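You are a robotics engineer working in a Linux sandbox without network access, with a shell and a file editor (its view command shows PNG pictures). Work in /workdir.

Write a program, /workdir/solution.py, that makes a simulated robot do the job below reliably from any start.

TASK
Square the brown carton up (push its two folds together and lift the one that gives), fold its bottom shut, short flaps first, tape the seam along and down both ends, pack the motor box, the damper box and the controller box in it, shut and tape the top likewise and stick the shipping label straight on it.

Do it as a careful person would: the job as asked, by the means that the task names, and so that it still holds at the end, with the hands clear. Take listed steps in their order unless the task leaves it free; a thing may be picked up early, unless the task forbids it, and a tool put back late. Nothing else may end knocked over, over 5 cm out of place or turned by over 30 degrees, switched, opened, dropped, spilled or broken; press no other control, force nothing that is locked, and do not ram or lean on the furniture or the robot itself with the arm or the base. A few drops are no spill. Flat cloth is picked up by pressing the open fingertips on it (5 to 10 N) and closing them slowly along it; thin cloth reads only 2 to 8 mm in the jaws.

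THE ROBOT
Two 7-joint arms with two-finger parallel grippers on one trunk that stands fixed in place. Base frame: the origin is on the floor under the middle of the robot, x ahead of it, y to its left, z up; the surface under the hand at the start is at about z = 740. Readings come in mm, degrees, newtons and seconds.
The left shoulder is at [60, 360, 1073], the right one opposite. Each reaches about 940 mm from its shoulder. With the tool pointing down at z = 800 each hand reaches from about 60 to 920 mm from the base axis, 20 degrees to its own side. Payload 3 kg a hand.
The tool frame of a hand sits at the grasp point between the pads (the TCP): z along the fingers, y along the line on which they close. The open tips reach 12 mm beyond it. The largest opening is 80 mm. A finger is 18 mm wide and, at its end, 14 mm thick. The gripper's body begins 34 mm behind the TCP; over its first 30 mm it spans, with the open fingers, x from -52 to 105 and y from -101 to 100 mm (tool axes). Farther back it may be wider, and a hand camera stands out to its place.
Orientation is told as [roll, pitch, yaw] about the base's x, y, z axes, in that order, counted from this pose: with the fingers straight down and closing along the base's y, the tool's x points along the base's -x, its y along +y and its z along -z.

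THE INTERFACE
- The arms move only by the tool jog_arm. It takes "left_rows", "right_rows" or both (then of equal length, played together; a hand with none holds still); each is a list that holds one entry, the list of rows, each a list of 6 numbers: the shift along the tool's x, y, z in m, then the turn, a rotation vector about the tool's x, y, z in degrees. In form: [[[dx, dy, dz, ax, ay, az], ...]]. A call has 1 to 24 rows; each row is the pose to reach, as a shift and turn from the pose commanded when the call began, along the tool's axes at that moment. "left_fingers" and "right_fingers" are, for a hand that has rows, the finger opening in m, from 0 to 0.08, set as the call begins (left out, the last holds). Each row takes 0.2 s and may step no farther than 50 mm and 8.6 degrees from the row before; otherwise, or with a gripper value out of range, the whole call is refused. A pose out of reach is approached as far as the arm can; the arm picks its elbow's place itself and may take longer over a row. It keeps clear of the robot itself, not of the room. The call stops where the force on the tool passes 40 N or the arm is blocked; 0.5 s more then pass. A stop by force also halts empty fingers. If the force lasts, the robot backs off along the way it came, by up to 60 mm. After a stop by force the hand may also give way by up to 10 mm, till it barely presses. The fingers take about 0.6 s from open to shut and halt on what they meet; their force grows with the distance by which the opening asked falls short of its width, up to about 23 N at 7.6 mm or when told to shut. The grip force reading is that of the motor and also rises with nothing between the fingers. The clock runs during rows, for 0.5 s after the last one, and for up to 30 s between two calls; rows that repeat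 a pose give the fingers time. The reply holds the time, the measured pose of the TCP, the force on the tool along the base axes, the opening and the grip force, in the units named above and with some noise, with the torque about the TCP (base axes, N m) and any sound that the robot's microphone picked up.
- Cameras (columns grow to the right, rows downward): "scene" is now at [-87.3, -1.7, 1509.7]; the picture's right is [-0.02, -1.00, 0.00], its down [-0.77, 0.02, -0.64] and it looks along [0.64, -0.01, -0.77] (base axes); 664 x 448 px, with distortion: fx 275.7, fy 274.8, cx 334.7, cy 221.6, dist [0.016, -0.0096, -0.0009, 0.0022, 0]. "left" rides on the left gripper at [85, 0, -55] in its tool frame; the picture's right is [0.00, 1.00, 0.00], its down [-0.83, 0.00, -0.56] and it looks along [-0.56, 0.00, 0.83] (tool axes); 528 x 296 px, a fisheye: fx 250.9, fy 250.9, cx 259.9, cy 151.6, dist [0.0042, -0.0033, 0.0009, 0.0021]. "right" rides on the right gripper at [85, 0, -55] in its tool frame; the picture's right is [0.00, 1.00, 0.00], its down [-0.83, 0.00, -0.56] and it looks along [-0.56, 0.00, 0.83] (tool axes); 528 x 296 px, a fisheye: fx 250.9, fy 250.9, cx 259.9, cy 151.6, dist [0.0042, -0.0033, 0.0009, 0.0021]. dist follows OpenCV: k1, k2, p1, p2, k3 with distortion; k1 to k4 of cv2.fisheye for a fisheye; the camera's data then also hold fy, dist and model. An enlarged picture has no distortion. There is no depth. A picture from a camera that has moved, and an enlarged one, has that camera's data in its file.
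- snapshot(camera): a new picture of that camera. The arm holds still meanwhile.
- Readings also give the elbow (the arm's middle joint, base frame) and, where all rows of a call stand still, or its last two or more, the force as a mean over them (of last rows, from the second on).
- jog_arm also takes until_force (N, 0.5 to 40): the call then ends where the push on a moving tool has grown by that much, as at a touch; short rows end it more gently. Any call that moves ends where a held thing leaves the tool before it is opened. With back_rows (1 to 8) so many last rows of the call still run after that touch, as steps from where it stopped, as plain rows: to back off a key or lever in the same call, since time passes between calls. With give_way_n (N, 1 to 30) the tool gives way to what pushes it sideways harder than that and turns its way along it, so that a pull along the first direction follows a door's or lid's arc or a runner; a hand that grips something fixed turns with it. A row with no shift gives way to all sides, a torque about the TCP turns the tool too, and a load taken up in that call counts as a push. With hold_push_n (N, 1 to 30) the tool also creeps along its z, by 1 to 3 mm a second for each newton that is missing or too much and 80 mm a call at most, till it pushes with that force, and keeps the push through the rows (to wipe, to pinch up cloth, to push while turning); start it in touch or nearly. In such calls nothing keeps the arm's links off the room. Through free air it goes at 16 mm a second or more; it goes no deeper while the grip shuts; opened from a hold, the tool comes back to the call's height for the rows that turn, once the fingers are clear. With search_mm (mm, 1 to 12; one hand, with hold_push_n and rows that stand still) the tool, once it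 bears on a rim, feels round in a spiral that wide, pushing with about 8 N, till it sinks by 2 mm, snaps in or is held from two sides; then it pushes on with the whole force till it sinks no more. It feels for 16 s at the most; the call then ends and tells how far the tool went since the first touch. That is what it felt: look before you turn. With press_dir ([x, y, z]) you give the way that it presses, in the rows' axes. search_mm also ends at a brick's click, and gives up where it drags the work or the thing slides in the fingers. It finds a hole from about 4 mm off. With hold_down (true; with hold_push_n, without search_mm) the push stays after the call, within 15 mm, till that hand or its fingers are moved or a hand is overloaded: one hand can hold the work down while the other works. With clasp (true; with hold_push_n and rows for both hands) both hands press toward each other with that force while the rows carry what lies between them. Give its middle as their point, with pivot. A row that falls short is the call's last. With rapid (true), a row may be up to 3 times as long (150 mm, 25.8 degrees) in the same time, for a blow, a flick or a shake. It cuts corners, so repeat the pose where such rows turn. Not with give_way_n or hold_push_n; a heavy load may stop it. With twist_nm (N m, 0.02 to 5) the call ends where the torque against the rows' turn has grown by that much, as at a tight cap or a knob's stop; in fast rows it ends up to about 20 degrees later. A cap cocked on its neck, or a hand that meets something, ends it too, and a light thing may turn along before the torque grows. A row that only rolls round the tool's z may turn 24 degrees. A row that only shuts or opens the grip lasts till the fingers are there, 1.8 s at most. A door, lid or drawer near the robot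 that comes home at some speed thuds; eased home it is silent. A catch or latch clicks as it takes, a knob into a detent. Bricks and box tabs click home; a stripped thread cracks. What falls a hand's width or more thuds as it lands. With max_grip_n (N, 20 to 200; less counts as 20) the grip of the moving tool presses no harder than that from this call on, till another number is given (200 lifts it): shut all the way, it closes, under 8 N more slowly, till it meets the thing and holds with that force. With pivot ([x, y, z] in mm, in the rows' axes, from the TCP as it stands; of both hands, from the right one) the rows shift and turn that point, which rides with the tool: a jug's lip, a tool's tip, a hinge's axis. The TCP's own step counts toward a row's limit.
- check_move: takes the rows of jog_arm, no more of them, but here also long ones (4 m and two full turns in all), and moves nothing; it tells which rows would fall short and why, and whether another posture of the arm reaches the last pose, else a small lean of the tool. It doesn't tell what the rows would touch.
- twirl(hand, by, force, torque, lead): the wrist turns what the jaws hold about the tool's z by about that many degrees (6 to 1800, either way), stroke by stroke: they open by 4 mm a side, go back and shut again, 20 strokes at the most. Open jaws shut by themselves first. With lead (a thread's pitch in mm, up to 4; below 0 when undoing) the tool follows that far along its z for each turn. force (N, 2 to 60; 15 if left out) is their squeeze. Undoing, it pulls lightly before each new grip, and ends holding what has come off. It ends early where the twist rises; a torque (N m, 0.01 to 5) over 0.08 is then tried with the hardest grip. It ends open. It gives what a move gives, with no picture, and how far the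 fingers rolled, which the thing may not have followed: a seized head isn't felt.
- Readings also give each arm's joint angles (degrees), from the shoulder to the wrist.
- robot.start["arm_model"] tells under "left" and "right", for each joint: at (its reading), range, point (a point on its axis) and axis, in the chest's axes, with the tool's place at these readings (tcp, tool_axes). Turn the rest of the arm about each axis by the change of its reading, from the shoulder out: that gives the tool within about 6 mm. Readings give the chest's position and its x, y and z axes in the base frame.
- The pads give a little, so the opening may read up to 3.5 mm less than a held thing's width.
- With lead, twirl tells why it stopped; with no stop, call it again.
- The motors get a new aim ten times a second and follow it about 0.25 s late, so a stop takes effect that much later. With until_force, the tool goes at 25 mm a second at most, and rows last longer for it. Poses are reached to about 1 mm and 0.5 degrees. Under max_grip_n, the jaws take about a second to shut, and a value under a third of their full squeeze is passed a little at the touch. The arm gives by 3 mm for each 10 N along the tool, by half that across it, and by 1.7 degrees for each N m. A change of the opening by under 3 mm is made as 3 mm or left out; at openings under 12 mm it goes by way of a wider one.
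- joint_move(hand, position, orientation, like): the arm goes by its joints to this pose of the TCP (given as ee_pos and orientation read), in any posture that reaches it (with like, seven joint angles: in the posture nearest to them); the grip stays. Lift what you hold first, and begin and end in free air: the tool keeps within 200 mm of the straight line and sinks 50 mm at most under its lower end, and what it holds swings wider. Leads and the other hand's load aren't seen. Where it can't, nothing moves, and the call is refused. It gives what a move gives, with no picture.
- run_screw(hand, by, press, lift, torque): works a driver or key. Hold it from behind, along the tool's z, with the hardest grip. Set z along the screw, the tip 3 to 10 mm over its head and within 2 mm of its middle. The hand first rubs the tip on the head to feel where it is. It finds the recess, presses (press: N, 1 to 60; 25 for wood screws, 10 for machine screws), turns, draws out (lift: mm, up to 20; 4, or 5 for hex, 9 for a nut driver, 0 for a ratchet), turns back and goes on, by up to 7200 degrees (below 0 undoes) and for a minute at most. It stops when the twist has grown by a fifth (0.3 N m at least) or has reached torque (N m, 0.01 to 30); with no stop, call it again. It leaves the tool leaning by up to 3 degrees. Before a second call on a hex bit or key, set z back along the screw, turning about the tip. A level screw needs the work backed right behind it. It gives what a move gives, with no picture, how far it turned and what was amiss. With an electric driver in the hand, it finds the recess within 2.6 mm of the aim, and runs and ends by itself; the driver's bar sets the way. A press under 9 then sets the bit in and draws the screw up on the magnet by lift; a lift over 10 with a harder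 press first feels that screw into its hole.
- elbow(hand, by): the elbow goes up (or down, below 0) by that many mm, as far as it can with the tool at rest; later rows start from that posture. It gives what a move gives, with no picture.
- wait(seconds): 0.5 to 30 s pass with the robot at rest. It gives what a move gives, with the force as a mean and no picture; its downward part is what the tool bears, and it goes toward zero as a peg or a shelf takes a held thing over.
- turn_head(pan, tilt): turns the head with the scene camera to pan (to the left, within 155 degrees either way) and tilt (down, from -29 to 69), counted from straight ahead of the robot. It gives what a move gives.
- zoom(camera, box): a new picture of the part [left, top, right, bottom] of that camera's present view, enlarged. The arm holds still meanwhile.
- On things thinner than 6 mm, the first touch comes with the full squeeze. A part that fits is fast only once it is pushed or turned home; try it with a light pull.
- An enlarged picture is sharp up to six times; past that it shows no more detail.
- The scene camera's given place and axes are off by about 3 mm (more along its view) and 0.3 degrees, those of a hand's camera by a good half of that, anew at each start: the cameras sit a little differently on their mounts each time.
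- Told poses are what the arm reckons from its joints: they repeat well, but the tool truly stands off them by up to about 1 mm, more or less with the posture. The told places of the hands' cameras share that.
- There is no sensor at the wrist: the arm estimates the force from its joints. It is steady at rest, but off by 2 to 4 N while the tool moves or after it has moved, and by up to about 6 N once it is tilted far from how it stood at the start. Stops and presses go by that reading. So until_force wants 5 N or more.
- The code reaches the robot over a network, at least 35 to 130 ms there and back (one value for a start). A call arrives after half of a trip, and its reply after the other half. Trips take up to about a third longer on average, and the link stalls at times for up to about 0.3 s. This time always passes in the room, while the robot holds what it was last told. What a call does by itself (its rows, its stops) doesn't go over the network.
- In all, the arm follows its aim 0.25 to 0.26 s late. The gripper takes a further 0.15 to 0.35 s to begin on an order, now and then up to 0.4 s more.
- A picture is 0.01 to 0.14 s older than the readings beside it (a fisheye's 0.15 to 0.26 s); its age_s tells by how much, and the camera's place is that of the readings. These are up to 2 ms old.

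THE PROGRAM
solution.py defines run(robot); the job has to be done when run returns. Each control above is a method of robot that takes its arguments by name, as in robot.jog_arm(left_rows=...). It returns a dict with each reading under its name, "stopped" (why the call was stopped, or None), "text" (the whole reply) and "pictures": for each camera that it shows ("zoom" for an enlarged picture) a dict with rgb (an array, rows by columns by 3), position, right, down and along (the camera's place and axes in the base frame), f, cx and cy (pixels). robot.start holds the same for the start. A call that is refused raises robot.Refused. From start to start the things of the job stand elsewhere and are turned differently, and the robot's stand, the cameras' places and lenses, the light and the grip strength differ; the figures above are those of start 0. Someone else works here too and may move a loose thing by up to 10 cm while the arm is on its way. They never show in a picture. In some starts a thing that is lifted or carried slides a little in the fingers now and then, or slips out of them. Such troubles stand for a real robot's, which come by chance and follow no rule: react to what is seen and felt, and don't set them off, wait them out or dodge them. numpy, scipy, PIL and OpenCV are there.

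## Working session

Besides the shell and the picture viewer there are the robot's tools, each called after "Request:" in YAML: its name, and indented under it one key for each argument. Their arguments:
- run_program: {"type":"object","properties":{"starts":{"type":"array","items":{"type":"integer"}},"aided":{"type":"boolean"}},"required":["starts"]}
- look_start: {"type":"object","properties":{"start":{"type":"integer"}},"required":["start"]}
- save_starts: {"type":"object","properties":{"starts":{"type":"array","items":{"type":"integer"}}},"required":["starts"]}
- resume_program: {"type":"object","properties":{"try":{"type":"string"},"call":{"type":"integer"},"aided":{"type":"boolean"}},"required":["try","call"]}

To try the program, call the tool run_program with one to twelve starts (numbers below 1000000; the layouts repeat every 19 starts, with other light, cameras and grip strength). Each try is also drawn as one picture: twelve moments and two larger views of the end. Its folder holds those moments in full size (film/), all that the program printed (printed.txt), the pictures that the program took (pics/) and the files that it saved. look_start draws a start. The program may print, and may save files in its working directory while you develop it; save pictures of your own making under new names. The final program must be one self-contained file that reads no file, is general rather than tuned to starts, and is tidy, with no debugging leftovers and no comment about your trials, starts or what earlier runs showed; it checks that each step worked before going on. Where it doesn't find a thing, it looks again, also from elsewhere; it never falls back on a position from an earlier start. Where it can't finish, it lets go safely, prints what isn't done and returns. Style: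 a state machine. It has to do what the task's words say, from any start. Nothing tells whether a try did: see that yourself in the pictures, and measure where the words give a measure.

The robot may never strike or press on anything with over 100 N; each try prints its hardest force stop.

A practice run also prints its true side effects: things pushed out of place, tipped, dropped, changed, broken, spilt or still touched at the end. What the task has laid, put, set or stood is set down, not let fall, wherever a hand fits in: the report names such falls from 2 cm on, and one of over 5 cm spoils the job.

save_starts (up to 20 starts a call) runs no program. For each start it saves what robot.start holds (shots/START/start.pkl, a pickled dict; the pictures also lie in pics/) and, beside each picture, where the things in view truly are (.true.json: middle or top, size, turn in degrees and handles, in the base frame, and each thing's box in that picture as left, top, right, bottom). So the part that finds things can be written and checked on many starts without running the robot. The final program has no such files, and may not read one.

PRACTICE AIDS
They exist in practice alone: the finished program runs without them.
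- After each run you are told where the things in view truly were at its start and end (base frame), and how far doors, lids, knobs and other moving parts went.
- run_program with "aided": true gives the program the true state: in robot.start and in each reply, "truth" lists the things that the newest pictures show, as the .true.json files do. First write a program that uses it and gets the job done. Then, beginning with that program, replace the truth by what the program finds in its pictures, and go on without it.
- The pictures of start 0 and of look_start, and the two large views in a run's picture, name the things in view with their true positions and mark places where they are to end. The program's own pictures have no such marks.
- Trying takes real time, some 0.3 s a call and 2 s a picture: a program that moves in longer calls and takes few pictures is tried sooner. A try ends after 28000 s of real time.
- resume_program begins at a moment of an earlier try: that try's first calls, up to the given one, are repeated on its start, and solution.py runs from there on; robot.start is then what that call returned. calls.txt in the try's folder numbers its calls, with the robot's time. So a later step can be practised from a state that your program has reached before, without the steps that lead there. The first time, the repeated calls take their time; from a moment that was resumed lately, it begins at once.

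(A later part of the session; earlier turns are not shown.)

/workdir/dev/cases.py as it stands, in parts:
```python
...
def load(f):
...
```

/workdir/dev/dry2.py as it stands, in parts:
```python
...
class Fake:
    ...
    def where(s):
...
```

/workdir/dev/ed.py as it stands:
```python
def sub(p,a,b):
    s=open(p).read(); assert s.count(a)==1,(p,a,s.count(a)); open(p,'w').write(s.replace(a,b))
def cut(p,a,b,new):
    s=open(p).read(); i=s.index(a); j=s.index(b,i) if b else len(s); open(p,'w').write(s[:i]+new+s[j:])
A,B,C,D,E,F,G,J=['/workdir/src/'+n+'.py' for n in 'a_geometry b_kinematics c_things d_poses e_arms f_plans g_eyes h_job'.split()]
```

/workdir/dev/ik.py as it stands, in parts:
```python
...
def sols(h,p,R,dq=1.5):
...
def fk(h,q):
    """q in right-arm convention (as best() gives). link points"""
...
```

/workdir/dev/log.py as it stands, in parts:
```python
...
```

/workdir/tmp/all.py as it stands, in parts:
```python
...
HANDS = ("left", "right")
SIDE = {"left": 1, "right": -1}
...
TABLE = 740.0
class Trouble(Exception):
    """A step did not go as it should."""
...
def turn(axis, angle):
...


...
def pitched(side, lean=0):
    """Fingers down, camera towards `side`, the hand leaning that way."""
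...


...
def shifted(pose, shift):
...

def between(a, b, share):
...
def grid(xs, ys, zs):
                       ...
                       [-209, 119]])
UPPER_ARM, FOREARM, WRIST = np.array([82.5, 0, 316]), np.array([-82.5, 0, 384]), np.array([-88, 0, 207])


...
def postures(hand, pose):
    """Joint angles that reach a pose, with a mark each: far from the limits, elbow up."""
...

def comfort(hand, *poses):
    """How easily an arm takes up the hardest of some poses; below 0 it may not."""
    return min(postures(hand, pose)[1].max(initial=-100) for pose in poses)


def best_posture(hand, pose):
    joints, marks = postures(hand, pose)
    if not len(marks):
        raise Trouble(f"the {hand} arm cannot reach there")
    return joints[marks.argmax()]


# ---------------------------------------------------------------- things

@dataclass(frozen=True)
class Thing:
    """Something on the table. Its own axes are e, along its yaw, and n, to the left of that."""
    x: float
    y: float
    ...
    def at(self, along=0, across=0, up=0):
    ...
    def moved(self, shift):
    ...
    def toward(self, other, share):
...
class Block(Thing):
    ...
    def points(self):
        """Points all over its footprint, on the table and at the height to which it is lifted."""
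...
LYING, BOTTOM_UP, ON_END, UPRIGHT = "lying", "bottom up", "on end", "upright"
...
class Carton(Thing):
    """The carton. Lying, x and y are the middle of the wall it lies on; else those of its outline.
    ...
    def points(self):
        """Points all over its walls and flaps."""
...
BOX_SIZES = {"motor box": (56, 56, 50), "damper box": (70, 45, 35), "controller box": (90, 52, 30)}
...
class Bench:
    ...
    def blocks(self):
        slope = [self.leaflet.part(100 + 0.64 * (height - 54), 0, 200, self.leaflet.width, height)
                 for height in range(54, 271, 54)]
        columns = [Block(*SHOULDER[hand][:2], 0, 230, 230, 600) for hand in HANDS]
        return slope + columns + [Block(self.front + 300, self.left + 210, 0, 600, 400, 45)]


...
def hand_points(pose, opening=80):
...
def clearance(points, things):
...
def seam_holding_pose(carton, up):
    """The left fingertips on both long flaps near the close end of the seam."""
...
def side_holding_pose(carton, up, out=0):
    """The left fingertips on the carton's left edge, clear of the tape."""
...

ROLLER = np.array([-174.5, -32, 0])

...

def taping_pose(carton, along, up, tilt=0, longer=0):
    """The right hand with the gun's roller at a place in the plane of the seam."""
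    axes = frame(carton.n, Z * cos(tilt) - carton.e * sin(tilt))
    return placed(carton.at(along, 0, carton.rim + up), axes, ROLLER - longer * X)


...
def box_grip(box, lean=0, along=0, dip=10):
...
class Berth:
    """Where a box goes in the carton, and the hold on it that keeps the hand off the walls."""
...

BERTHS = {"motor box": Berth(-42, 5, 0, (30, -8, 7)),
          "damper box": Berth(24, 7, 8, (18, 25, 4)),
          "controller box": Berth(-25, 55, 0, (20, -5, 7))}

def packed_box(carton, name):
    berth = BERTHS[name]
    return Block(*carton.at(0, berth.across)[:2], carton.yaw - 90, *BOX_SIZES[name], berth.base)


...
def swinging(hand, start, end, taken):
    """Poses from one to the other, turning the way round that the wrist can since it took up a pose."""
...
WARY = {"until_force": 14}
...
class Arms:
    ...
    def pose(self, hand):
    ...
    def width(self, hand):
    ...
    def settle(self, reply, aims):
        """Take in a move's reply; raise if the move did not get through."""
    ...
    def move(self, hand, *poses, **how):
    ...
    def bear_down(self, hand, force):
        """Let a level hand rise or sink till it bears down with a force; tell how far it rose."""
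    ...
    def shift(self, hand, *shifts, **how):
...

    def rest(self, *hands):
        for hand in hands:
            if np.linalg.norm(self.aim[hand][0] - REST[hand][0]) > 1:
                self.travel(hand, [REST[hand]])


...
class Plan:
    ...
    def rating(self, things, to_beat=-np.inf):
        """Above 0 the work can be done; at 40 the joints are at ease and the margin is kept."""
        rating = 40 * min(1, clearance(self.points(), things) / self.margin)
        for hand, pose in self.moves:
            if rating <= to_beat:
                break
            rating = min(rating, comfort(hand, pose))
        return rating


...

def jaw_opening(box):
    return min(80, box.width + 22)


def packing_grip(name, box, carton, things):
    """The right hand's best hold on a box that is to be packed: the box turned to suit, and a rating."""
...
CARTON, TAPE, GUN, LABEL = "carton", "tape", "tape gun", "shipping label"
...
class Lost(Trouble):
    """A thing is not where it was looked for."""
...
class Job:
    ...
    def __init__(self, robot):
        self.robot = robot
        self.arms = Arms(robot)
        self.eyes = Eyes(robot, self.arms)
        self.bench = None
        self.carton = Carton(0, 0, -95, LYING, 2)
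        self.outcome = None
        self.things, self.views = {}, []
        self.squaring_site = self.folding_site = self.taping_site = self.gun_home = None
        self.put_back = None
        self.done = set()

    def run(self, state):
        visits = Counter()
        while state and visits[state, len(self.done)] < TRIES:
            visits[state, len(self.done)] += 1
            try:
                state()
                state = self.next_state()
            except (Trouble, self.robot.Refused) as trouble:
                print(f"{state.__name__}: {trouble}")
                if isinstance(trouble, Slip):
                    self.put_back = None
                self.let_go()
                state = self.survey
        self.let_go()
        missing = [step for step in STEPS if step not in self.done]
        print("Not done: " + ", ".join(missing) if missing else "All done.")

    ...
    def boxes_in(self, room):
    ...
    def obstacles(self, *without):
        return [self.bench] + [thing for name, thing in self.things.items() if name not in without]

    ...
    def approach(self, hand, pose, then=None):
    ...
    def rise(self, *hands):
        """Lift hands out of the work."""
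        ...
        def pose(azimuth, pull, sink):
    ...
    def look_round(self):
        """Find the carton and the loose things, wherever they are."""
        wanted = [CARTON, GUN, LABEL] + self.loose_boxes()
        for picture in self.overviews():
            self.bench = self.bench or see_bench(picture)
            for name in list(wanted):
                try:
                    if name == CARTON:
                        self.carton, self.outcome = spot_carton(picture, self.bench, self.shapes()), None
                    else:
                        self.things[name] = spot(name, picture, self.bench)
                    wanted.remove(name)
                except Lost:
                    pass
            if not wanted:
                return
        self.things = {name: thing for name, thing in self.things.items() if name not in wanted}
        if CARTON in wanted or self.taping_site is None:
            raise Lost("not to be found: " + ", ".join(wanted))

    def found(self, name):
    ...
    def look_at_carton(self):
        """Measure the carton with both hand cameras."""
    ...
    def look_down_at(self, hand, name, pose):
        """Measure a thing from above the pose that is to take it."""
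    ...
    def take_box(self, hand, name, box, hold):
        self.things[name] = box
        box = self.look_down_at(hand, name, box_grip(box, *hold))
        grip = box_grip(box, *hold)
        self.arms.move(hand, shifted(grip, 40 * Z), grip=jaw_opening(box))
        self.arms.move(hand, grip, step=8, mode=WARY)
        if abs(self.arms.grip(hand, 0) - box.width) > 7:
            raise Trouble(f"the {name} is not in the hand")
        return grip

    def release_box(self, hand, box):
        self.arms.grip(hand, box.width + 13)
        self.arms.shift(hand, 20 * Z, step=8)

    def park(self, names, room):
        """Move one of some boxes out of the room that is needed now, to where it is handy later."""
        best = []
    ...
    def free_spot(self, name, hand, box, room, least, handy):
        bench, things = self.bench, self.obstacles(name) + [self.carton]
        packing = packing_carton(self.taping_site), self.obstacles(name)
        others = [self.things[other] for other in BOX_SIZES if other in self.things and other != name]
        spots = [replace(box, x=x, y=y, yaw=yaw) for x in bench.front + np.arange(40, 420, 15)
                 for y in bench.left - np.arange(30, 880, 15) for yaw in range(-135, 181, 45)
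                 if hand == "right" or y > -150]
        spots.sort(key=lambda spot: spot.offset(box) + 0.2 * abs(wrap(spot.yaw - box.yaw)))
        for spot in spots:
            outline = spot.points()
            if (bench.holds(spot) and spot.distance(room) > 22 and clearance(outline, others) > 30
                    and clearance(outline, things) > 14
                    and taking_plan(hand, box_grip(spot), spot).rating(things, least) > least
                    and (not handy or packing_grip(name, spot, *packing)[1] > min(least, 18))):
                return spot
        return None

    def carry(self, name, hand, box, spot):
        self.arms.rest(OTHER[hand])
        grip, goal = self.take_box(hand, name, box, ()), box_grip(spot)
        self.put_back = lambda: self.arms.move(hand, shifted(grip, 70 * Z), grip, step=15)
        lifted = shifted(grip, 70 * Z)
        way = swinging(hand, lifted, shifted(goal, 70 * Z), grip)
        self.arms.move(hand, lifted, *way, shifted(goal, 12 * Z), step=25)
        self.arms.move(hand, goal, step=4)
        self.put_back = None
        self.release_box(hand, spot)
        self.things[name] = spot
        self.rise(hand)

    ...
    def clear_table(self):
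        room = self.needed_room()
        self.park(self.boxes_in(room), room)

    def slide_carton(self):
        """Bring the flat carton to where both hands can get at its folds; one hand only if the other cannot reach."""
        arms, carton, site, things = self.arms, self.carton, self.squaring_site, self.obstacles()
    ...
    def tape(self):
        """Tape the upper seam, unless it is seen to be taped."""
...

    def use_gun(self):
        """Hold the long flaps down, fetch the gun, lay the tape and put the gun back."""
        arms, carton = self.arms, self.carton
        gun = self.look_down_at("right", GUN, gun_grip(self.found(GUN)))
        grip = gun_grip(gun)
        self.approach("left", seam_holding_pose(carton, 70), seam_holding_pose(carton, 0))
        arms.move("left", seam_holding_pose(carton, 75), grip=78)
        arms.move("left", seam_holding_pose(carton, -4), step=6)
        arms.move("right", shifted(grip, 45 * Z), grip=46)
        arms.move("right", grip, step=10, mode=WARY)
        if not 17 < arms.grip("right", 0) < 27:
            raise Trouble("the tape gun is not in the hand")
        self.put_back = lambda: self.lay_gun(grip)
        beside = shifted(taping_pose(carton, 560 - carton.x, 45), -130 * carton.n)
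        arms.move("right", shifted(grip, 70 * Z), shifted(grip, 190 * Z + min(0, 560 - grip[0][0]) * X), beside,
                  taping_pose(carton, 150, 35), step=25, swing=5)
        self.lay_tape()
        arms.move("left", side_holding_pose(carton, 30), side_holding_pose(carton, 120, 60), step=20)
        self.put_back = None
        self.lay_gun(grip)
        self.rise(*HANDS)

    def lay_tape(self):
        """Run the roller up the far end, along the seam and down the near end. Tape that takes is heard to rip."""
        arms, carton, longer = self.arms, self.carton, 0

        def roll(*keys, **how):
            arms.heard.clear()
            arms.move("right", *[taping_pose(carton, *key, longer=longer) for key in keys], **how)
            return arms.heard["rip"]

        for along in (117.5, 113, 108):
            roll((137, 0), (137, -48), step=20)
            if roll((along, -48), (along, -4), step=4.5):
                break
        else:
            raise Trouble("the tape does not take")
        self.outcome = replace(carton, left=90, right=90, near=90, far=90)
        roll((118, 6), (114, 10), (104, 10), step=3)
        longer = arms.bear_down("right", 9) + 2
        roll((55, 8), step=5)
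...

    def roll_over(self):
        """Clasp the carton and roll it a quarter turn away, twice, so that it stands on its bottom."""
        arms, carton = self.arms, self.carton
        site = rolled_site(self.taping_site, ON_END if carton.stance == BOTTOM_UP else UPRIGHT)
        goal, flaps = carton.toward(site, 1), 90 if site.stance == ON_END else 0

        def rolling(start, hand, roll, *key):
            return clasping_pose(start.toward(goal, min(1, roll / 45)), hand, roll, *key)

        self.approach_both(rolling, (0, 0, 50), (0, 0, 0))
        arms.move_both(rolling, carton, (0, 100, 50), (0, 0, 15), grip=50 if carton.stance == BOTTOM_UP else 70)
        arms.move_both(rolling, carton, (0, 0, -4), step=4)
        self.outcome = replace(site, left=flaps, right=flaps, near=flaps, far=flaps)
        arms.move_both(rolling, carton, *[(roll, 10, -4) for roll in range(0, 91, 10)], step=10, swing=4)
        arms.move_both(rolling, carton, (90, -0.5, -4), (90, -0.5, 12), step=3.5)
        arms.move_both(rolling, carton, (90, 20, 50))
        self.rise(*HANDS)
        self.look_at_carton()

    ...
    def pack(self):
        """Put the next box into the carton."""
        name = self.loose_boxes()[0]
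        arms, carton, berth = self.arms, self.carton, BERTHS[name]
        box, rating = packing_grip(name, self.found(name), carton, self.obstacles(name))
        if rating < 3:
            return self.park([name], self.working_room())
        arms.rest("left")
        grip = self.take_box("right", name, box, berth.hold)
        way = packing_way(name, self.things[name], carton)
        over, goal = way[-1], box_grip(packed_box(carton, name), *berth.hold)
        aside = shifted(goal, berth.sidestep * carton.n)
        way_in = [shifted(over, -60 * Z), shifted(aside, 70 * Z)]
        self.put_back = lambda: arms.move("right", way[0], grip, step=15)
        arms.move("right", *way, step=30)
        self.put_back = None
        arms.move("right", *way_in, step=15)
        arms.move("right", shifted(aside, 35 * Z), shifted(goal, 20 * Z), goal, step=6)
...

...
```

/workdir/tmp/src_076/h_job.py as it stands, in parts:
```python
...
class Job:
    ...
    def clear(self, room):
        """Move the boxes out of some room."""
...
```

```bash
cd /workdir && cat > tmp/fb.py <<'E'
import sys; sys.path[:0]=['dev','tmp']
import cases; from all import *
import ik
def wrist(h,pose,q7):
    R6=pose[1]@turn(Z,-q7); W=pose[0]-R6@WRIST
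    return W,R6[:,1]
for x,y in ((470,-280),(560,-280),(660,-280),(470,-120),(570,-120),(660,-100)):
    c=Carton(x,y,8,UPRIGHT,left=-40,right=-40)
    for name in BOX_SIZES:
        goal=box_grip(packed_box(c,name),*BERTHS[name].hold)
        if name!='motor box' and (x,y)!=(560,-280): continue
        print(x,y,name)
        for lab,pose in(('goal',goal),('over',shifted(goal,200*Z))):
            o,m,sw=ik.sols('right',*pose,dq=1); k=(np.abs(sw)<95)&(o[:,1]>-20)&(np.abs(o[:,0])<110)&(o[:,5]>0)
            out=[]
            for q7 in(-60,-50,-40,-30,-20):
                i=np.where(k&(np.abs(o[:,6]-q7)<.5))[0]
                if not len(i): continue
                i=i[m[i].argmax()]; W,a=wrist('right',pose,q7); pts=c.points(); cl=[min(np.linalg.norm(pts-(W+s*t*a),axis=1).min() for t in range(0,131,10)) for s in(1,-1)]
                out.append(f'{q7}: sw{sw[i]:.0f} m{m[i]:.0f}'+(f' cl{cl[0]:.0f}/{cl[1]:.0f}' if lab=='goal' else f' {o[i,:3].round().astype(int).tolist()}'))
            print('   ',lab,' | '.join(out))
E
python tmp/fb.py
```

```text
470 -280 motor box
    goal -60: sw-24 m26 cl44/83 | -50: sw-19 m27 cl49/92 | -40: sw-11 m28 cl59/103 | -30: sw2 m30 cl68/113
    over -60: sw-3 m27 [5, -13, 12] | -50: sw13 m29 [64, -17, -46] | -40: sw36 m31 [-89, 36, 111] | -30: sw83 m19 [-70, 80, 108]
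560 -280 motor box
    goal -60: sw-20 m42 cl44/83 | -50: sw-11 m43 cl49/92 | -40: sw1 m45 cl59/103 | -30: sw30 m48 cl68/113
    over -60: sw2 m44 [-35, 3, 49] | -50: sw21 m45 [-68, 20, 86] | -40: sw55 m47 [-67, 52, 95]
560 -280 damper box
    goal -60: sw-7 m42 cl54/82 | -50: sw1 m43 cl58/90 | -40: sw14 m45 cl65/98
    over -60: sw12 m43 [-68, 11, 83] | -50: sw29 m45 [-70, 28, 89] | -40: sw59 m43 [-68, 56, 96]
560 -280 controller box
    goal -60: sw-5 m41 cl86/119 | -50: sw5 m42 cl92/125 | -40: sw22 m44 cl101/133
    over -60: sw17 m46 [-83, 16, 99] | -50: sw37 m48 [-76, 35, 97] | -40: sw75 m29 [-67, 70, 104]
660 -280 motor box
    goal -60: sw-12 m59 cl44/83 | -50: sw2 m57 cl49/92 | -40: sw31 m50 cl59/103
    over -60: sw12 m58 [-20, 20, 35] | -50: sw41 m56 [-48, 42, 74]
470 -120 motor box
    goal -60: sw-27 m40 cl44/83 | -50: sw-19 m40 cl49/92 | -40: sw-10 m41 cl59/103 | -30: sw1 m42 cl68/113 | -20: sw18 m44 cl78/118
    over -60: sw-18 m41 [-54, -17, 88] | -50: sw-5 m42 [-52, -5, 87] | -40: sw10 m43 [-53, 10, 91] | -30: sw29 m45 [-50, 28, 92] | -20: sw58 m45 [-46, 54, 97]
570 -120 motor box
    goal -60: sw-23 m57 cl44/83 | -50: sw-13 m58 cl49/92 | -40: sw-1 m59 cl59/103 | -30: sw18 m60 cl68/113
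    over -60: sw-11 m58 [69, 17, -41] | -50: sw4 m60 [13, 14, 18] | -40: sw24 m60 [-27, 26, 64] | -30: sw57 m44 [-37, 55, 87]
660 -100 motor box
    goal -60: sw-18 m48 cl44/83 | -50: sw-4 m47 cl49/92 | -40: sw16 m45 cl59/103
    over -60: sw-4 m46 [35, 28, -9] | -50: sw17 m45 [2, 32, 33] | -40: sw52 m43 [-22, 54, 73]
```

```bash
cd /workdir && ls runs/082_start54/film runs/082_start47/film; python -c "
from PIL import Image
import glob
f=sorted(glob.glob('runs/082_start54/film/*'))
print([Image.open(x).size for x in f][:3])"
```

```text
runs/082_start47/film:
00_0s.png
01_59s.png
02_96s.png
03_120s.png
04_172s.png
05_245s.png
06_350s.png
07_489s.png
08_674s.png
09_790s.png
10_933s.png
11_1041s.png

runs/082_start54/film:
00_0s.png
01_39s.png
02_80s.png
03_107s.png
04_158s.png
05_201s.png
06_283s.png
07_355s.png
08_493s.png
09_609s.png
10_794s.png
11_878s.png
[(640, 400), (640, 400), (640, 400)]
```

View /workdir/runs/082_start54/film.png

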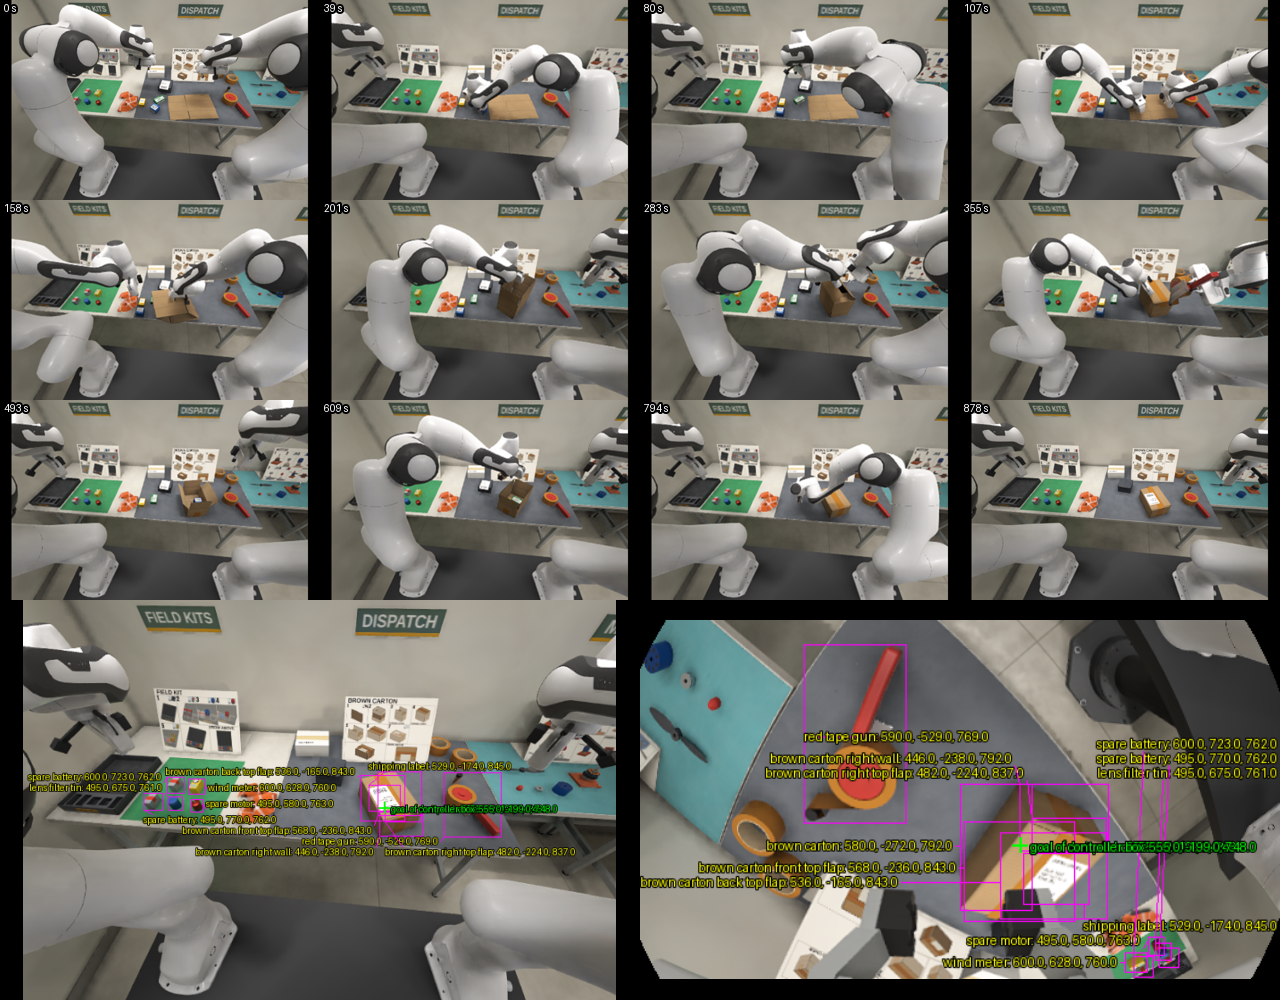

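```bash
cd /workdir && cat > tmp/fc.py <<'E'
import sys; sys.path[:0]=['dev','tmp']
import cases; from all import *
import ik
def wrist(h,pose,q7):
    R6=pose[1]@turn(Z,-q7); W=pose[0]-R6@WRIST
    return W,R6[:,1]
for x,y in ((470,-280),(560,-280),(660,-280),(470,-120),(570,-120),(660,-100)):
    c=Carton(x,y,8,UPRIGHT,left=-40,right=-40)
    for name in BOX_SIZES:
        b=BERTHS[name]
        goal=box_grip(Block(*c.at(0,-b.across)[:2],c.yaw+90,*BOX_SIZES[name],b.base),*b.hold)
        if name!='motor box' and (x,y)!=(560,-280): continue
        print(x,y,name,round(comfort('right',goal)),best_posture('right',goal).round(),round(comfort('right',shifted(goal,200*Z))),best_posture('right',shifted(goal,200*Z)).round())
        for lab,pose in(('goal',goal),):
            o,m,sw=ik.sols('right',*pose,dq=1); k=(np.abs(sw)<95)&(o[:,1]>-20)&(np.abs(o[:,0])<110)&(o[:,5]>0)
            out=[]
            for s0 in(-30,-15,0,15,30,45):
                i=np.where(k&(np.abs(sw-s0)<2.5))[0]
                if not len(i): continue
                i=i[m[i].argmax()]; q7=o[i,6]; W,a=wrist('right',pose,q7); pts=c.points(); cl=min(np.linalg.norm(pts-(W+t*a),axis=1).min() for t in range(0,91,10))
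                out.append(f'sw{s0}: q7 {q7:.0f} m{m[i]:.0f} cl{cl:.0f}')
            print('   ',lab,' | '.join(out))
E
python tmp/fc.py
```

```text
470 -280 motor box 29 [ 13.  18.  -2. 144.  66.  34.  32.] 25 [  4. -13.   1. 148.  39.  54.  62.]
    goal sw-30: q7 25 m31 cl119 | sw-15: q7 27 m31 cl116 | sw0: q7 32 m30 cl111 | sw15: q7 42 m28 cl101 | sw30: q7 69 m24 cl75 | sw45: q7 106 m13 cl51
560 -280 motor box 44 [  6.  27.   2. 129.  54.  37.  42.] 41 [ 45.   2. -41. 131.  39.  56.  62.]
    goal sw-30: q7 31 m47 cl112 | sw-15: q7 34 m47 cl109 | sw0: q7 41 m45 cl102 | sw15: q7 52 m43 cl90 | sw30: q7 74 m41 cl70 | sw45: q7 99 m20 cl52
560 -280 damper box 42 [ 28.  29. -20. 129.  54.  35.  44.] 40 [ 43.   1. -38. 132.  25.  51.  70.]
    goal sw-30: q7 35 m47 cl103 | sw-15: q7 40 m45 cl98 | sw0: q7 50 m43 cl90 | sw15: q7 70 m41 cl76 | sw30: q7 98 m21 cl61 | sw45: q7 116 m3 cl59
560 -280 controller box 41 [  7.  21.   1. 133.  39.  32.  56.] 42 [ 31.  -3. -25. 130.  23.  55.  74.]
    goal sw-30: q7 39 m45 cl134 | sw-15: q7 44 m44 cl130 | sw0: q7 54 m41 cl122 | sw15: q7 72 m39 cl111 | sw30: q7 96 m23 cl98 | sw45: q7 114 m5 cl92
660 -280 motor box 45 [ -6.  38.  12. 110.  36.  41.  56.] 44 [  2.  17.   1. 110.  35.  60.  66.]
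    goal sw-30: q7 40 m52 cl103 | sw-15: q7 44 m56 cl99 | sw0: q7 52 m58 cl90 | sw15: q7 61 m58 cl82 | sw30: q7 77 m42 cl68 | sw45: q7 94 m25 cl55
470 -120 motor box 37 [ 41.  24.  -9. 136.  79.  31.  42.] 31 [ 18.  -6.  10. 142.  46.  43.  76.]
    goal sw0: q7 43 m38 cl100 | sw15: q7 50 m36 cl92 | sw30: q7 77 m32 cl68
570 -120 motor box 44 [ 30.  32.  -5. 120.  64.  35.  52.] 43 [ 44.   9. -22. 123.  45.  50.  74.]
    goal sw-15: q7 48 m55 cl94 | sw0: q7 53 m54 cl89 | sw15: q7 63 m52 cl80 | sw30: q7 87 m32 cl60 | sw45: q7 116 m3 cl50
660 -100 motor box 45 [ 14.  43.   9. 102.  42.  36.  68.] 42 [ 43.  25. -26. 102.  48.  59.  74.]
    goal sw-30: q7 54 m46 cl88 | sw-15: q7 58 m51 cl85 | sw0: q7 65 m52 cl79 | sw15: q7 73 m46 cl71 | sw30: q7 90 m29 cl58 | sw45: q7 108 m11 cl51
```

```bash
cd /workdir && cat > tmp/fd.py <<'E'
import sys; sys.path[:0]=['dev','tmp']
import cases; from all import *
import ik
for x,y in ((470,-280),(560,-280),(660,-280),(470,-120),(570,-120),(660,-100)):
    c=Carton(x,y,8,UPRIGHT,left=-40,right=-40); name='motor box'; b=BERTHS[name]
    goal=box_grip(Block(*c.at(0,-b.across)[:2],c.yaw+90,*BOX_SIZES[name],b.base),*b.hold)
    over=(np.array([x,y,985.]),goal[1]); like=best_posture('right',goal)
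    o,m,sw=ik.sols('right',*over,dq=1); k=(np.abs(sw)<95)&(np.abs(o[:,0])<120)&(o[:,5]>0)&(m>0)
    o,sw=o[k],sw[k]; j=np.linalg.norm(o[:,:7]-like,axis=1).argmin(); out=[]
    for s0 in(-30,-15,15,30,45):
        i=np.where((np.abs(sw-s0)<3)&(o[:,1]>0))[0]
        if not len(i): continue
        i=i[0]; T=np.array([ik.fk('right',o[i,:7]*(1-t)+o[j,:7]*t)['T'] for t in np.linspace(0,1,11)])-over[0]
        out.append(f'{s0}: dz {T[:,2].min():.0f} dxy {np.hypot(T[:,0],T[:,1]).max():.0f}')
    print(x,y,'to sw',round(sw[j]),' | '.join(out))
E
python tmp/fd.py; grep -h "pack:1751" runs/08[12]*/moves.txt | awk '{print $7,$10}' | head -40
```

```text
470 -280 to sw 0 -30: dz -112 dxy 47 | 30: dz -124 dxy 52 | 45: dz -151 dxy 75
560 -280 to sw 0 -30: dz -70 dxy 23 | -15: dz -39 dxy 10 | 15: dz -34 dxy 8 | 30: dz -79 dxy 25 | 45: dz -122 dxy 48
660 -280 to sw 3 -30: dz -52 dxy 17 | -15: dz -21 dxy 6 | 15: dz -7 dxy 2 | 30: dz -36 dxy 10 | 45: dz -74 dxy 27
470 -120 to sw 1 15: dz -77 dxy 22 | 30: dz -117 dxy 42
570 -120 to sw -2 -30: dz -57 dxy 18 | -15: dz -22 dxy 5 | 15: dz -27 dxy 6 | 30: dz -80 dxy 23 | 45: dz -132 dxy 49
660 -100 to sw 2 -30: dz -51 dxy 18 | -15: dz -17 dxy 5 | 15: dz -6 dxy 1 | 30: dz -37 dxy 10 | 45: dz -75 dxy 26
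[576,-224,985] q[-11,21,35,106,-26,85,-21]
[572,-100,984] q[-3,24,43,106,-41,79,-40]
[571,-100,970] q[32,15,0,114,-19,60,-55]
[583,-13,964] q[19,33,21,87,-17,82,-12]
[571,-99,965] q[10,17,24,112,-28,64,-49]
[570,-122,984] q[37,15,-4,111,-28,70,-51]
[567,-116,970] q[8,14,23,116,-25,61,-52]
[567,-116,965] q[19,14,13,116,-25,61,-52]
[560,-282,985] q[38,3,-21,130,-34,58,-59]
[597,-280,985] q[3,8,14,122,-37,60,-59]
[630,-278,985] q[-35,25,57,112,-52,75,-48]
[631,-277,970] q[32,14,-20,117,-16,54,-72]
[631,-278,964] q[-15,16,30,116,-33,59,-60]
[550,-202,985] q[59,7,-34,125,-28,62,-56]
[550,-202,969] q[32,4,-10,129,-21,53,-63]
[550,-203,965] q[-2,6,25,128,-27,55,-58]
[527,-275,985] q[16,-2,3,135,-35,58,-57]
[528,-275,970] q[37,-3,-22,138,-25,50,-66]
[601,-398,965] q[24,20,-33,110,17,74,9]
[528,-273,965] q[34,-2,-18,137,-27,50,-64]
```

```bash
cd /workdir && grep -B3 "left the tool" runs/0[5-8]*/moves.txt | sed 's/ q\[[^]]*\]//g; s/(the readings.*//' | cut -c6-230 | grep -v "^-$" | head -60
```

```text
074_start5/moves.txt-157 300.3 jog tape:1418 | r [565,-679,814] F[1,0,0] w50
074_start5/moves.txt-158 301.8 jog tape:1419 | r [565,-679,769] F[1,-1,1] w50
074_start5/moves.txt-159 303.4 jog tape:1420 | r [566,-679,769] F[0,-2,0] w22
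074_start5/moves.txt:160 306.6 jog tape:1423 | r [576,-649,982] F[0,-1,1] w0 !! heard: thud / stopped in row 11 (right hand): the held thing left the tool; the commanded pose is now the measured one

081_start39/moves.txt-267 512.0 jog pack:1685 take_box:1341 | r [384,262,782] F[-1,-1,1] w80
081_start39/moves.txt-268 513.6 jog pack:1685 take_box:1342 | r [384,262,782] F[-1,-1,1] w56
081_start39/moves.txt-      held motor bo [0, 0, 20] yaw -45.0 tilt 0 c [391.0, 254.0, 765.0] z [740.0, 790.0]
081_start39/moves.txt:270 517.9 jog pack:1691 | r [457,-8,984] F[-2,0,1] w0 !! heard: thud / stopped in row 18 (right hand): the held thing left the tool; the commanded pose is now the measured one

081_start41/moves.txt-155 310.9 jog tape:1620 | l [596,-153,1051] F[1,-3,0] w60
081_start41/moves.txt-156 312.0 jog tape:1622 lay_gun:1641 | r [388,-337,1218] F[-2,1,-3] w22
081_start41/moves.txt-      held red tape [-43, 17, 4] yaw 25.0 tilt 94 c [419.0, -324.0, 1186.0] z [1019.0, 1353.0] h [50, 0, -3]
081_start41/moves.txt:158 317.5 jog tape:1622 lay_gun:1642 | r [667,-645,905] F[1,0,1] w0 !! heard: thud / stopped in row 24 (right hand): the held thing left the tool; the commanded pose is now the measured one

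082_start40/moves.txt-15 46.2 jog clear_table:1476 take_box:1381 | r [381,-12,780] F[1,0,1] w80
082_start40/moves.txt-16 47.8 jog clear_table:1476 take_box:1382 | r [381,-12,780] F[0,-1,1] w56
082_start40/moves.txt-      held motor bo [3, 0, 15] yaw -86.0 tilt 0 c [381.0, -15.0, 765.0] z [740.0, 790.0]
082_start40/moves.txt:18 49.4 jog clear_table:1476 carry:1433 | r [404,-17,851] F[-2,1,0] w2 !! stopped in row 5 (right hand): the held thing left the tool; the commanded pose is now the measured one

082_start40/moves.txt-32 76.7 jog clear_table:1476 take_box:1381 | r [373,-14,780] F[0,-1,1] w80
082_start40/moves.txt-33 78.7 jog clear_table:1476 take_box:1382 | r [373,-14,780] F[0,-1,1] w56
082_start40/moves.txt-      held motor bo [3, 0, 15] yaw -84.0 tilt 0 c [376.0, -13.0, 765.0] z [740.0, 790.0]
082_start40/moves.txt:35 80.3 jog clear_table:1476 carry:1433 | r [392,-16,850] F[0,-1,-2] w2 !! stopped in row 5 (right hand): the held thing left the tool; the commanded pose is now the measured one
```

```bash
cd /workdir && cp -r src tmp/src_082 && cat > tmp/e1.py <<'E'
import sys; sys.path[:0]=['dev']
from ed import *
# wrist housing
sub(B,'''def comfort(hand, *poses):
    """How easily an arm takes up the hardest of some poses; below 0 it may not."""
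    return min(postures(hand, pose)[1].max(initial=-100) for pose in poses)


''','')
open(B,'a').write('''

def wrist_points(hand, pose, joints):
    """The axis of the wrist's housing, which stands out on the arm's inner side."""
    flange = pose[1] @ turn(Z, SIDE[hand] * joints[6])
    return pose[0] - (WRIST + SIDE[hand] * grid((0,), (0, 45, 90), (0,))) @ flange.T
''')
sub(B,'''UPPER_ARM, FOREARM, WRIST = np.array([82.5, 0, 316]), np.array([-82.5, 0, 384]), np.array([-88, 0, 207])
''','''UPPER_ARM, FOREARM, WRIST = np.array([[82.5, 0, 316], [-82.5, 0, 384], [-88, 0, 207]])
WRIST_RADIUS = 52
''')
sub(F,'''            rating = min(rating, comfort(hand, pose))
''','''            joints, marks = postures(hand, pose)
            if not len(marks):
                return -100
            wrist_room = clearance(wrist_points(hand, pose, joints[marks.argmax()]), things) - WRIST_RADIUS
            rating = min(rating, marks.max(), wrist_room)
''')
# bench
sub(C,'''        return slope + columns + [Block(self.front + 300, self.left + 210, 0, 600, 400, 45)]
''','''        neighbours = [Block(self.front + ahead, self.left + across, 0, *size) for ahead, across, *size in NEIGHBOURS]
        return slope + columns + neighbours
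''')
sub(C,'''

@dataclass(frozen=True)
class Bench:''','''
# What stands round the free part of the table, from its front left corner: the next work place,
# the outgoing parcel and two spare rolls of tape.
NEIGHBOURS = [(300, 210, 600, 400, 45), (560, -135, 170, 170, 70), (510, -885, 108, 108, 48), (600, -785, 108, 108, 48)]


@dataclass(frozen=True)
class Bench:''')
# gun
cut(D,'ROLLER = ','def taping_pose','''ROLLER = np.array([-179.5, -32, 0])


def gun_grip(gun, along=-38):
    """The jaws on the handle, close to the roll: held farther back, the gun would tip. At -26 a finger meets the roll."""
    return gun.at(along, -18, 29), pitched(-gun.e)


''')
# mirrored berths
cut(D,'BERTHS = ','def packed_box','''BERTHS = {"motor box": Berth(42, 5, 0, (30, -8, 7)),
          "damper box": Berth(-24, 7, -8, (18, 25, 4)),
          "controller box": Berth(25, 55, 0, (20, -5, 7))}


''')
sub(D,'carton.yaw - 90, *BOX_SIZES[name]','carton.yaw + 90, *BOX_SIZES[name]')
sub(F,'''def jaw_opening(box):''','''def carrying_way(hand, box, spot, things):
    """A hand's way with a box from over one place to over another, high enough for what lies between."""
    grip = box_grip(box)
    for lift in (70, 110, 200, 280):
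        start, end = shifted(grip, lift * Z), shifted(box_grip(spot), lift * Z)
        way = [start] + swinging(hand, start, end, grip)
        hands = [hand_points(between(a, b, share)) for a, b in zip(way, way[1:]) for share in (0, 0.5)]
        boxes = [box.toward(spot, share).points() + lift * Z for share in np.linspace(0, 1, 13)]
        if clearance(np.vstack(hands + boxes), things) > 10:
            break
    return way


def bump(pose, opening, things):
    """A post at the place where a hand that was stopped most likely met something."""
    x, y, z = min(hand_points(pose, opening), key=lambda point: clearance(point[None], things))
    return Block(x, y, 0, 10, 10, z - TABLE + 10)


def jaw_opening(box):''')
sub(J,'''        self.things, self.views = {}, []
        self.squaring_site = self.folding_site = self.taping_site = self.gun_home = None
        self.put_back = None
''','''        self.things, self.bumps, self.views = {}, [], []
        self.squaring_site = self.folding_site = self.taping_site = self.gun_home = None
        self.put_back = None
        self.tries = 0
''')
sub(J,'''            visits[state, len(self.done)] += 1
''','''            visits[state, len(self.done)] += 1
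            self.tries = visits[state, len(self.done)]
''')
sub(J,'''        return [self.bench] + [thing for name, thing in self.things.items() if name not in without]''',
'''        return [self.bench, *self.bumps] + [thing for name, thing in self.things.items() if name not in without]''')
sub(J,'''        self.arms.move(hand, grip, step=8, mode=WARY)
        if abs(self.arms.grip(hand, 0) - box.width) > 7:''','''        try:
            self.arms.move(hand, grip, step=8, mode=WARY)
        except Trouble:
            self.bumps.append(bump(self.arms.aim[hand], jaw_opening(box), self.obstacles(name) + [self.carton]))
            raise
        if abs(self.arms.grip(hand, 0) - box.width) > 7:''')
sub(J,'''        self.arms.shift(hand, 20 * Z, step=8)

''','''        self.arms.shift(hand, 20 * Z, step=8)
        self.bumps = []

''')
sub(J,'''packing_grip(name, spot, *packing)[1] > min(least, 18))):''','''packing_grip(name, spot, *packing)[1] > 22)):''')
cut(J,'''        self.put_back = lambda: self.arms.move(hand, shifted(grip, 70 * Z)''','''        self.arms.move(hand, goal, step=4)''','''        way = carrying_way(hand, self.things[name], spot, self.obstacles(name) + [self.carton])
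        self.put_back = lambda: self.arms.move(hand, way[0], grip, step=15)
        self.arms.move(hand, *way, shifted(goal, 12 * Z), step=25)
''')
sub(J,'''        self.park(self.boxes_in(room), room)
''','''        self.park(self.boxes_in(room), room)
        if not self.boxes_in(room):
            self.look_at_carton()
''')
sub(J,'''        if rating < 3:
            return self.park''','''        if rating < (20 if self.tries < 4 else 3):
            return self.park''')
sub(J,'''        self.put_back = None
        arms.move("right", *way_in, step=15)
        arms.move("right", shifted(aside, 35 * Z), shifted(goal, 20 * Z), goal, step=6)
''','''        self.put_back = None
        arms.raise_elbow("right")
        arms.move("right", *way_in, step=15)
        arms.move("right", shifted(aside, 35 * Z), shifted(goal, 20 * Z), goal, step=6)
''')
sub(E,'''    def rest(self, *hands):''','''    def raise_elbow(self, hand):
        self.settle(self.robot.elbow(hand=hand, by=150), {})

    def rest(self, *hands):''')
sub(J,'''            if not wanted:
                return
        self.things = {''','''            if not wanted:
                break
        self.things = {''')
sub(J,'''        if CARTON in wanted or self.taping_site is None:
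            raise Lost("not to be found: " + ", ".join(wanted))
''','''        if CARTON in wanted or wanted and self.taping_site is None:
            raise Lost("not to be found: " + ", ".join(wanted))
''')
# taping
cut(J,'''    def use_gun(self):''','''    def roll_over(self):''','''    def use_gun(self):
        """Hold the long flaps down, fetch the gun, lay the tape and put the gun back."""
        arms, carton = self.arms, self.carton
        gun = self.look_down_at("right", GUN, gun_grip(self.found(GUN)))
        self.approach("left", seam_holding_pose(carton, 70), seam_holding_pose(carton, 0))
        arms.move("left", seam_holding_pose(carton, 75), grip=78)
        arms.move("left", seam_holding_pose(carton, -4), step=6)
        grip = self.take_gun(gun)
        self.put_back = lambda: self.lay_gun(gun)
        beside = shifted(taping_pose(carton, 560 - carton.x, 45), -130 * carton.n)
        arms.move("right", shifted(grip, 70 * Z), shifted(grip, 190 * Z + min(0, 560 - grip[0][0]) * X), beside,
                  taping_pose(carton, 150, 35), step=25, swing=5)
        self.lay_tape()
        arms.move("left", side_holding_pose(carton, 30), side_holding_pose(carton, 120, 60), step=20)
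        self.put_back = None
        self.lay_gun(gun)
        self.rise(*HANDS)

    def take_gun(self, gun):
        """A finger first pushes the gun a little by its roll, so that it is held at just the right place."""
        pushed = gun.moved(5 * gun.e)
        self.arms.move("right", shifted(gun_grip(gun), 45 * Z), grip=46)
        self.arms.move("right", gun_grip(gun), step=10, mode=WARY)
        self.arms.move("right", *[gun_grip(pushed, along) for along in (-26, -26, -26)], gun_grip(pushed), step=3)
        if not 17 < self.arms.grip("right", 0) < 27:
            raise Trouble("the tape gun is not in the hand")
        return gun_grip(pushed)

    def lay_tape(self):
        """Run the roller up the far end, along the seam and down the near end. Tape that takes is heard to rip."""
        arms, carton, handle, longer = self.arms, self.carton, self.arms.width("right"), 0

        def roll(*keys, **how):
            arms.heard.clear()
            arms.move("right", *[taping_pose(carton, *key, longer=longer) for key in keys], **how)
            if arms.width("right") > handle + 3:
                raise Trouble("the tape gun has twisted in the hand")
            return arms.heard["rip"]

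        for along in (116, 112, 108):
            roll((137, 0), (137, -48), step=20)
            if roll((along, -48), (along, -4), step=4.5):
                break
        else:
            raise Trouble("the tape does not take")
        self.outcome = replace(carton, left=90, right=90, near=90, far=90)
        roll((117, 8), (115, 15), (102, 15), step=3)
        longer = arms.bear_down("right", 9) + 7
        if longer < -6:
            raise Trouble("the roller has missed the carton's top")
        roll((55, 8), step=5)
        arms.move("left", seam_holding_pose(carton, 30), side_holding_pose(carton, 60, 56),
                  side_holding_pose(carton, 20), grip=60)
        arms.move("left", side_holding_pose(carton, -5), step=4)
        roll((0, 6.5, 24), (-70, 3.5, 50), (-112, 3.5, 50), step=6, swing=3)
        roll((-124, 6.5, 50), (-131, 0, 50), (-131, -8, 50), (-118, -12, 50), step=3)
        for along in (-115, -110):
            if roll((along, -14, 50), (along, -48, 50), step=4):
                break
            roll((-127, -48, 50), (-127, -10, 50), step=8)
        roll((-150, -48, 50), (-170, -20, 40), (-170, 60, 25), step=8)

    def lay_gun(self, gun):
        grip = gun_grip(gun)
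        self.arms.shift("right", 60 * Z, step=20)
        self.arms.move("right", shifted(grip, 220 * Z), shifted(grip, 20 * Z), step=30, swing=5)
        self.arms.move("right", shifted(grip, Z / 2), step=5)
        self.arms.grip("right", 50)
        self.arms.shift("right", 50 * Z, step=20)

''')
E
python tmp/e1.py; grep -n comfort src/* dev/*.py; python dev/log.py 082_start55 345 420 | cut -c1-200; cat runs/082_start55/printed.txt
```

```text
dev/sites.py:9:    co=min((S.comfort(h,p),h[0],i) for i,(h,p) in enumerate(plan.moves))
== pack 346
347 J pack:1744 | l [390,600,1120] F[0,1,-1] w60
348 J pack:1745 approach:1259 | r [662,-504,1019] F[-1,2,-1] w58
349 pack:1745 look_down_at:1366 | r [662,-504,913] F[0,2,-2] w80
    see controller box B(670.2 -506.1 44.8 90 52 30 0) 0.2s
      true B(669.0 -500.0 45.0 90 52 30 0)
351 pack:1745 take_box:1380 | r [667,-510,803] F[-1,0,-1] w74
352 pack:1745 take_box:1381 | r [667,-510,763] F[0,1,-1] w74
353 pack:1745 take_box:1382 | r [667,-510,763] F[0,2,-1] w51
      held controll [6, -1, 10] yaw 45.0 tilt 0 c [672.0, -502.0, 755.0] z [740.0, 770.0]
355 pack:1751 | r [601,-398,965] F[1,-2,-2] w51
356 pack:1751 | r [528,-273,965] F[1,-1,-3] w51
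      held controll [2, 0, 9] yaw -82.0 tilt 0 c [529.0, -278.0, 957.0] z [942.0, 972.0]
358 pack:1753 | r [532,-293,889] F[0,0,-1] w51
      held controll [1, 0, 9] yaw -81.0 tilt 0 c [532.0, -297.0, 881.0] z [866.0, 896.0]
360 pack:1754 | r [532,-292,822] F[-2,-2,10] w51
      held controll [2, 0, 9] yaw -82.0 tilt 0 c [533.0, -297.0, 814.0] z [799.0, 829.0]
362 pack:1755 release_box:1387 | r [532,-292,822] F[0,0,-1] w65
363 pack:1755 release_box:1388 | r [531,-292,838] F[2,1,-1] w65
364 pack:1756 | r [529,-273,965] F[1,0,-1] w65
    see_packed controller box 2749.2615646627814 0.0s
366 pack:1761 rise:1275 | r [528,-273,1019] F[1,0,-1] w65
367 J pack:1762 view:1308 | r [503,-419,1154] F[0,1,-2] w65
368 J pack:1762 view:1308 | l [504,-127,1154] F[-1,0,-1] w60
    see_carton  C(528.4 -272.5 8.4 upright 91.5 -40.0 -40.5 0 0 False) 0.4s
      true C(528.5 -275.0 8.0 upright 92.5 -38.5 -38.3 0.0 0.0 False)
== raise_flaps 370
371 J raise_flaps:1628 approach:1259 | l [502,-93,1052] F[-2,3,1] w60
372 J raise_flaps:1628 approach:1259 | r [555,-452,1052] F[0,1,-2] w65
373 raise_flaps:1628 swing_long_flaps:1615 | l [508,-135,866] F[-1,3,-1] w60 | r [548,-410,867] F[0,1,-2] w60
374 raise_flaps:1628 swing_long_flaps:1616 | l [517,-196,909] F[0,6,-2] w60 | r [540,-350,909] F[2,-1,-1] w60
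375 712.7 wai raise_flaps:1628 swing_long_flaps:1617
376 raise_flaps:1628 swing_long_flaps:1619 | l [507,-129,927] F[1,2,-2] w60 | r [550,-417,928] F[0,2,-2] w60
377 raise_flaps:1628 rise:1275 | l [507,-128,1040] F[-1,4,1] w60 | r [549,-417,1041] F[1,0,-3] w60
378 J raise_flaps:1628 view:1308 | r [503,-418,1155] F[1,-1,-2] w60
379 J raise_flaps:1628 view:1308 | l [502,-127,1156] F[0,2,-2] w60
    see_carton  C(528.4 -273.2 8.4 upright 91.0 1.0 8.5 0 0 False) 0.7s
      true C(528.5 -275.0 8.0 upright 92.5 -1.2 4.0 0.0 0.0 False)
== turn_for_short_flaps 381
382 J turn_for_short_flaps:1591 turn_carton:1580 | r [430,-500,1120] F[1,2,-1] w60
383 J turn_for_short_flaps:1591 approach:1259 | l [495,-202,1024] F[-1,1,0] w60
384 turn_for_short_flaps:1591 turn_carton:1582 | l [494,-203,948] F[2,2,-1] w44
385 turn_for_short_flaps:1591 turn_carton:1583 | l [507,-200,900] F[0,2,-2] w44
386 turn_for_short_flaps:1591 pinch:1568 | l [507,-200,900] F[0,1,-2] w3
387 turn_for_short_flaps:1591 turn_carton:1585 | l [565,-212,900] F[2,1,1] w3
388 turn_for_short_flaps:1591 unpinch:1572 | l [565,-212,900] F[0,0,1] w30
389 turn_for_short_flaps:1591 unpinch:1573 | l [555,-206,943] F[-2,0,-2] w30
390 turn_for_short_flaps:1591 rise:1275 | l [554,-206,1023] F[0,3,-1] w30
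391 J turn_for_short_flaps:1591 view:1308 | l [504,-135,1156] F[-2,2,-1] w30
392 J turn_for_short_flaps:1591 view:1308 | r [504,-426,1156] F[-1,0,-1] w60
    see_carton  C(532.9 -278.5 -34.4 upright 92.8 1.5 7.0 0 0 False) 1.1s
      true C(532.0 -281.0 -34.0 upright 92.5 -1.2 3.9 0.0 0.0 False)
== fold_short_flaps 394
395 J fold_short_flaps:1600 approach:1259 | l [376,-172,1034] F[2,1,-1] w30
396 J fold_short_flaps:1600 approach:1259 | r [689,-386,1034] F[2,1,-1] w60
397 fold_short_flaps:1601 | l [384,-177,893] F[-1,2,0] w80 | r [681,-380,894] F[0,2,-3] w80
398 fold_short_flaps:1602 | l [398,-188,892] F[-13,12,0] w78 | r [667,-378,897] F[10,-6,-4] w78 !! stopped in row 8 (left hand): the force on the tool passed its limit at 48 N
399 let_go:1930 let_go:1293 | l [398,-188,892] F[-13,11,0] w78
400 let_go:1930 rise:1275 | l [401,-190,1035] F[0,3,0] w80
401 let_go:1930 let_go:1293 | r [664,-374,896] F[0,1,-3] w80
402 let_go:1930 rise:1275 | r [665,-375,1032] F[-1,0,-2] w80
403 J let_go:1930 let_go:1293 | l [389,600,1120] F[0,0,0] w80
404 J let_go:1930 let_go:1293 | r [430,-500,1120] F[0,0,-2] w80
== survey 404
    spot_carton  C(491.8 -234.2 -36.4 upright 92.8 1.5 7.0 0 0 False) 0.4s
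      true C(494.0 -238.0 -37.0 upright 92.5 -1.6 3.6 0.8 1.3 False)
406 J survey:1465 view:1308 | r [466,-379,1156] F[0,0,-2] w80
407 J survey:1465 view:1308 | l [467,-87,1155] F[-1,0,-2] w80
    see_carton  C(493.7 -235.0 -37.2 upright 92.5 1.0 7.0 0 0 False) 0.7s
      true C(494.0 -238.0 -37.0 upright 92.5 -1.6 3.6 0.8 1.3 False)
== turn_for_short_flaps 409
410 J turn_for_short_flaps:1591 turn_carton:1580 | r [430,-500,1120] F[0,1,-3] w80
411 J turn_for_short_flaps:1591 approach:1259 | l [521,-161,1024] F[2,2,-2] w80
412 turn_for_short_flaps:1591 turn_carton:1582 | l [520,-161,948] F[-2,2,-1] w44
413 turn_for_short_flaps:1591 turn_carton:1583 | l [532,-168,900] F[0,1,-1] w44
414 turn_for_short_flaps:1591 pinch:1568 | l [531,-168,900] F[-1,0,-2] w3
415 turn_for_short_flaps:1591 turn_carton:1585 | l [564,-212,900] F[0,2,-1] w3
416 turn_for_short_flaps:1591 unpinch:1572 | l [564,-212,900] F[0,3,-1] w30
417 turn_for_short_flaps:1591 unpinch:1573 | l [555,-205,943] F[-1,2,-2] w30
418 turn_for_short_flaps:1591 rise:1275 | l [555,-205,1024] F[0,2,-3] w30
419 J turn_for_short_flaps:1591 view:1308 | l [504,-134,1155] F[0,0,-2] w30
420 J turn_for_short_flaps:1591 view:1308 | r [504,-426,1156] F[-1,-1,-2] w80
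    see_carton  FAILED the carton is not to be seen 0.8s
      true C(530.0 -280.5 -35.0 upright 92.5 -1.2 3.6 0.8 1.3 False)
tape: the tape has gaps
fold_short_flaps: stopped in row 8 (left hand): the force on the tool passed its limit at 48 N (the readings are from after the stop); the commanded pose is now the measured one
turn_for_short_flaps: the carton is not to be seen
survey: the carton is not to be seen
too much trouble 429
calls 429 real 753
```

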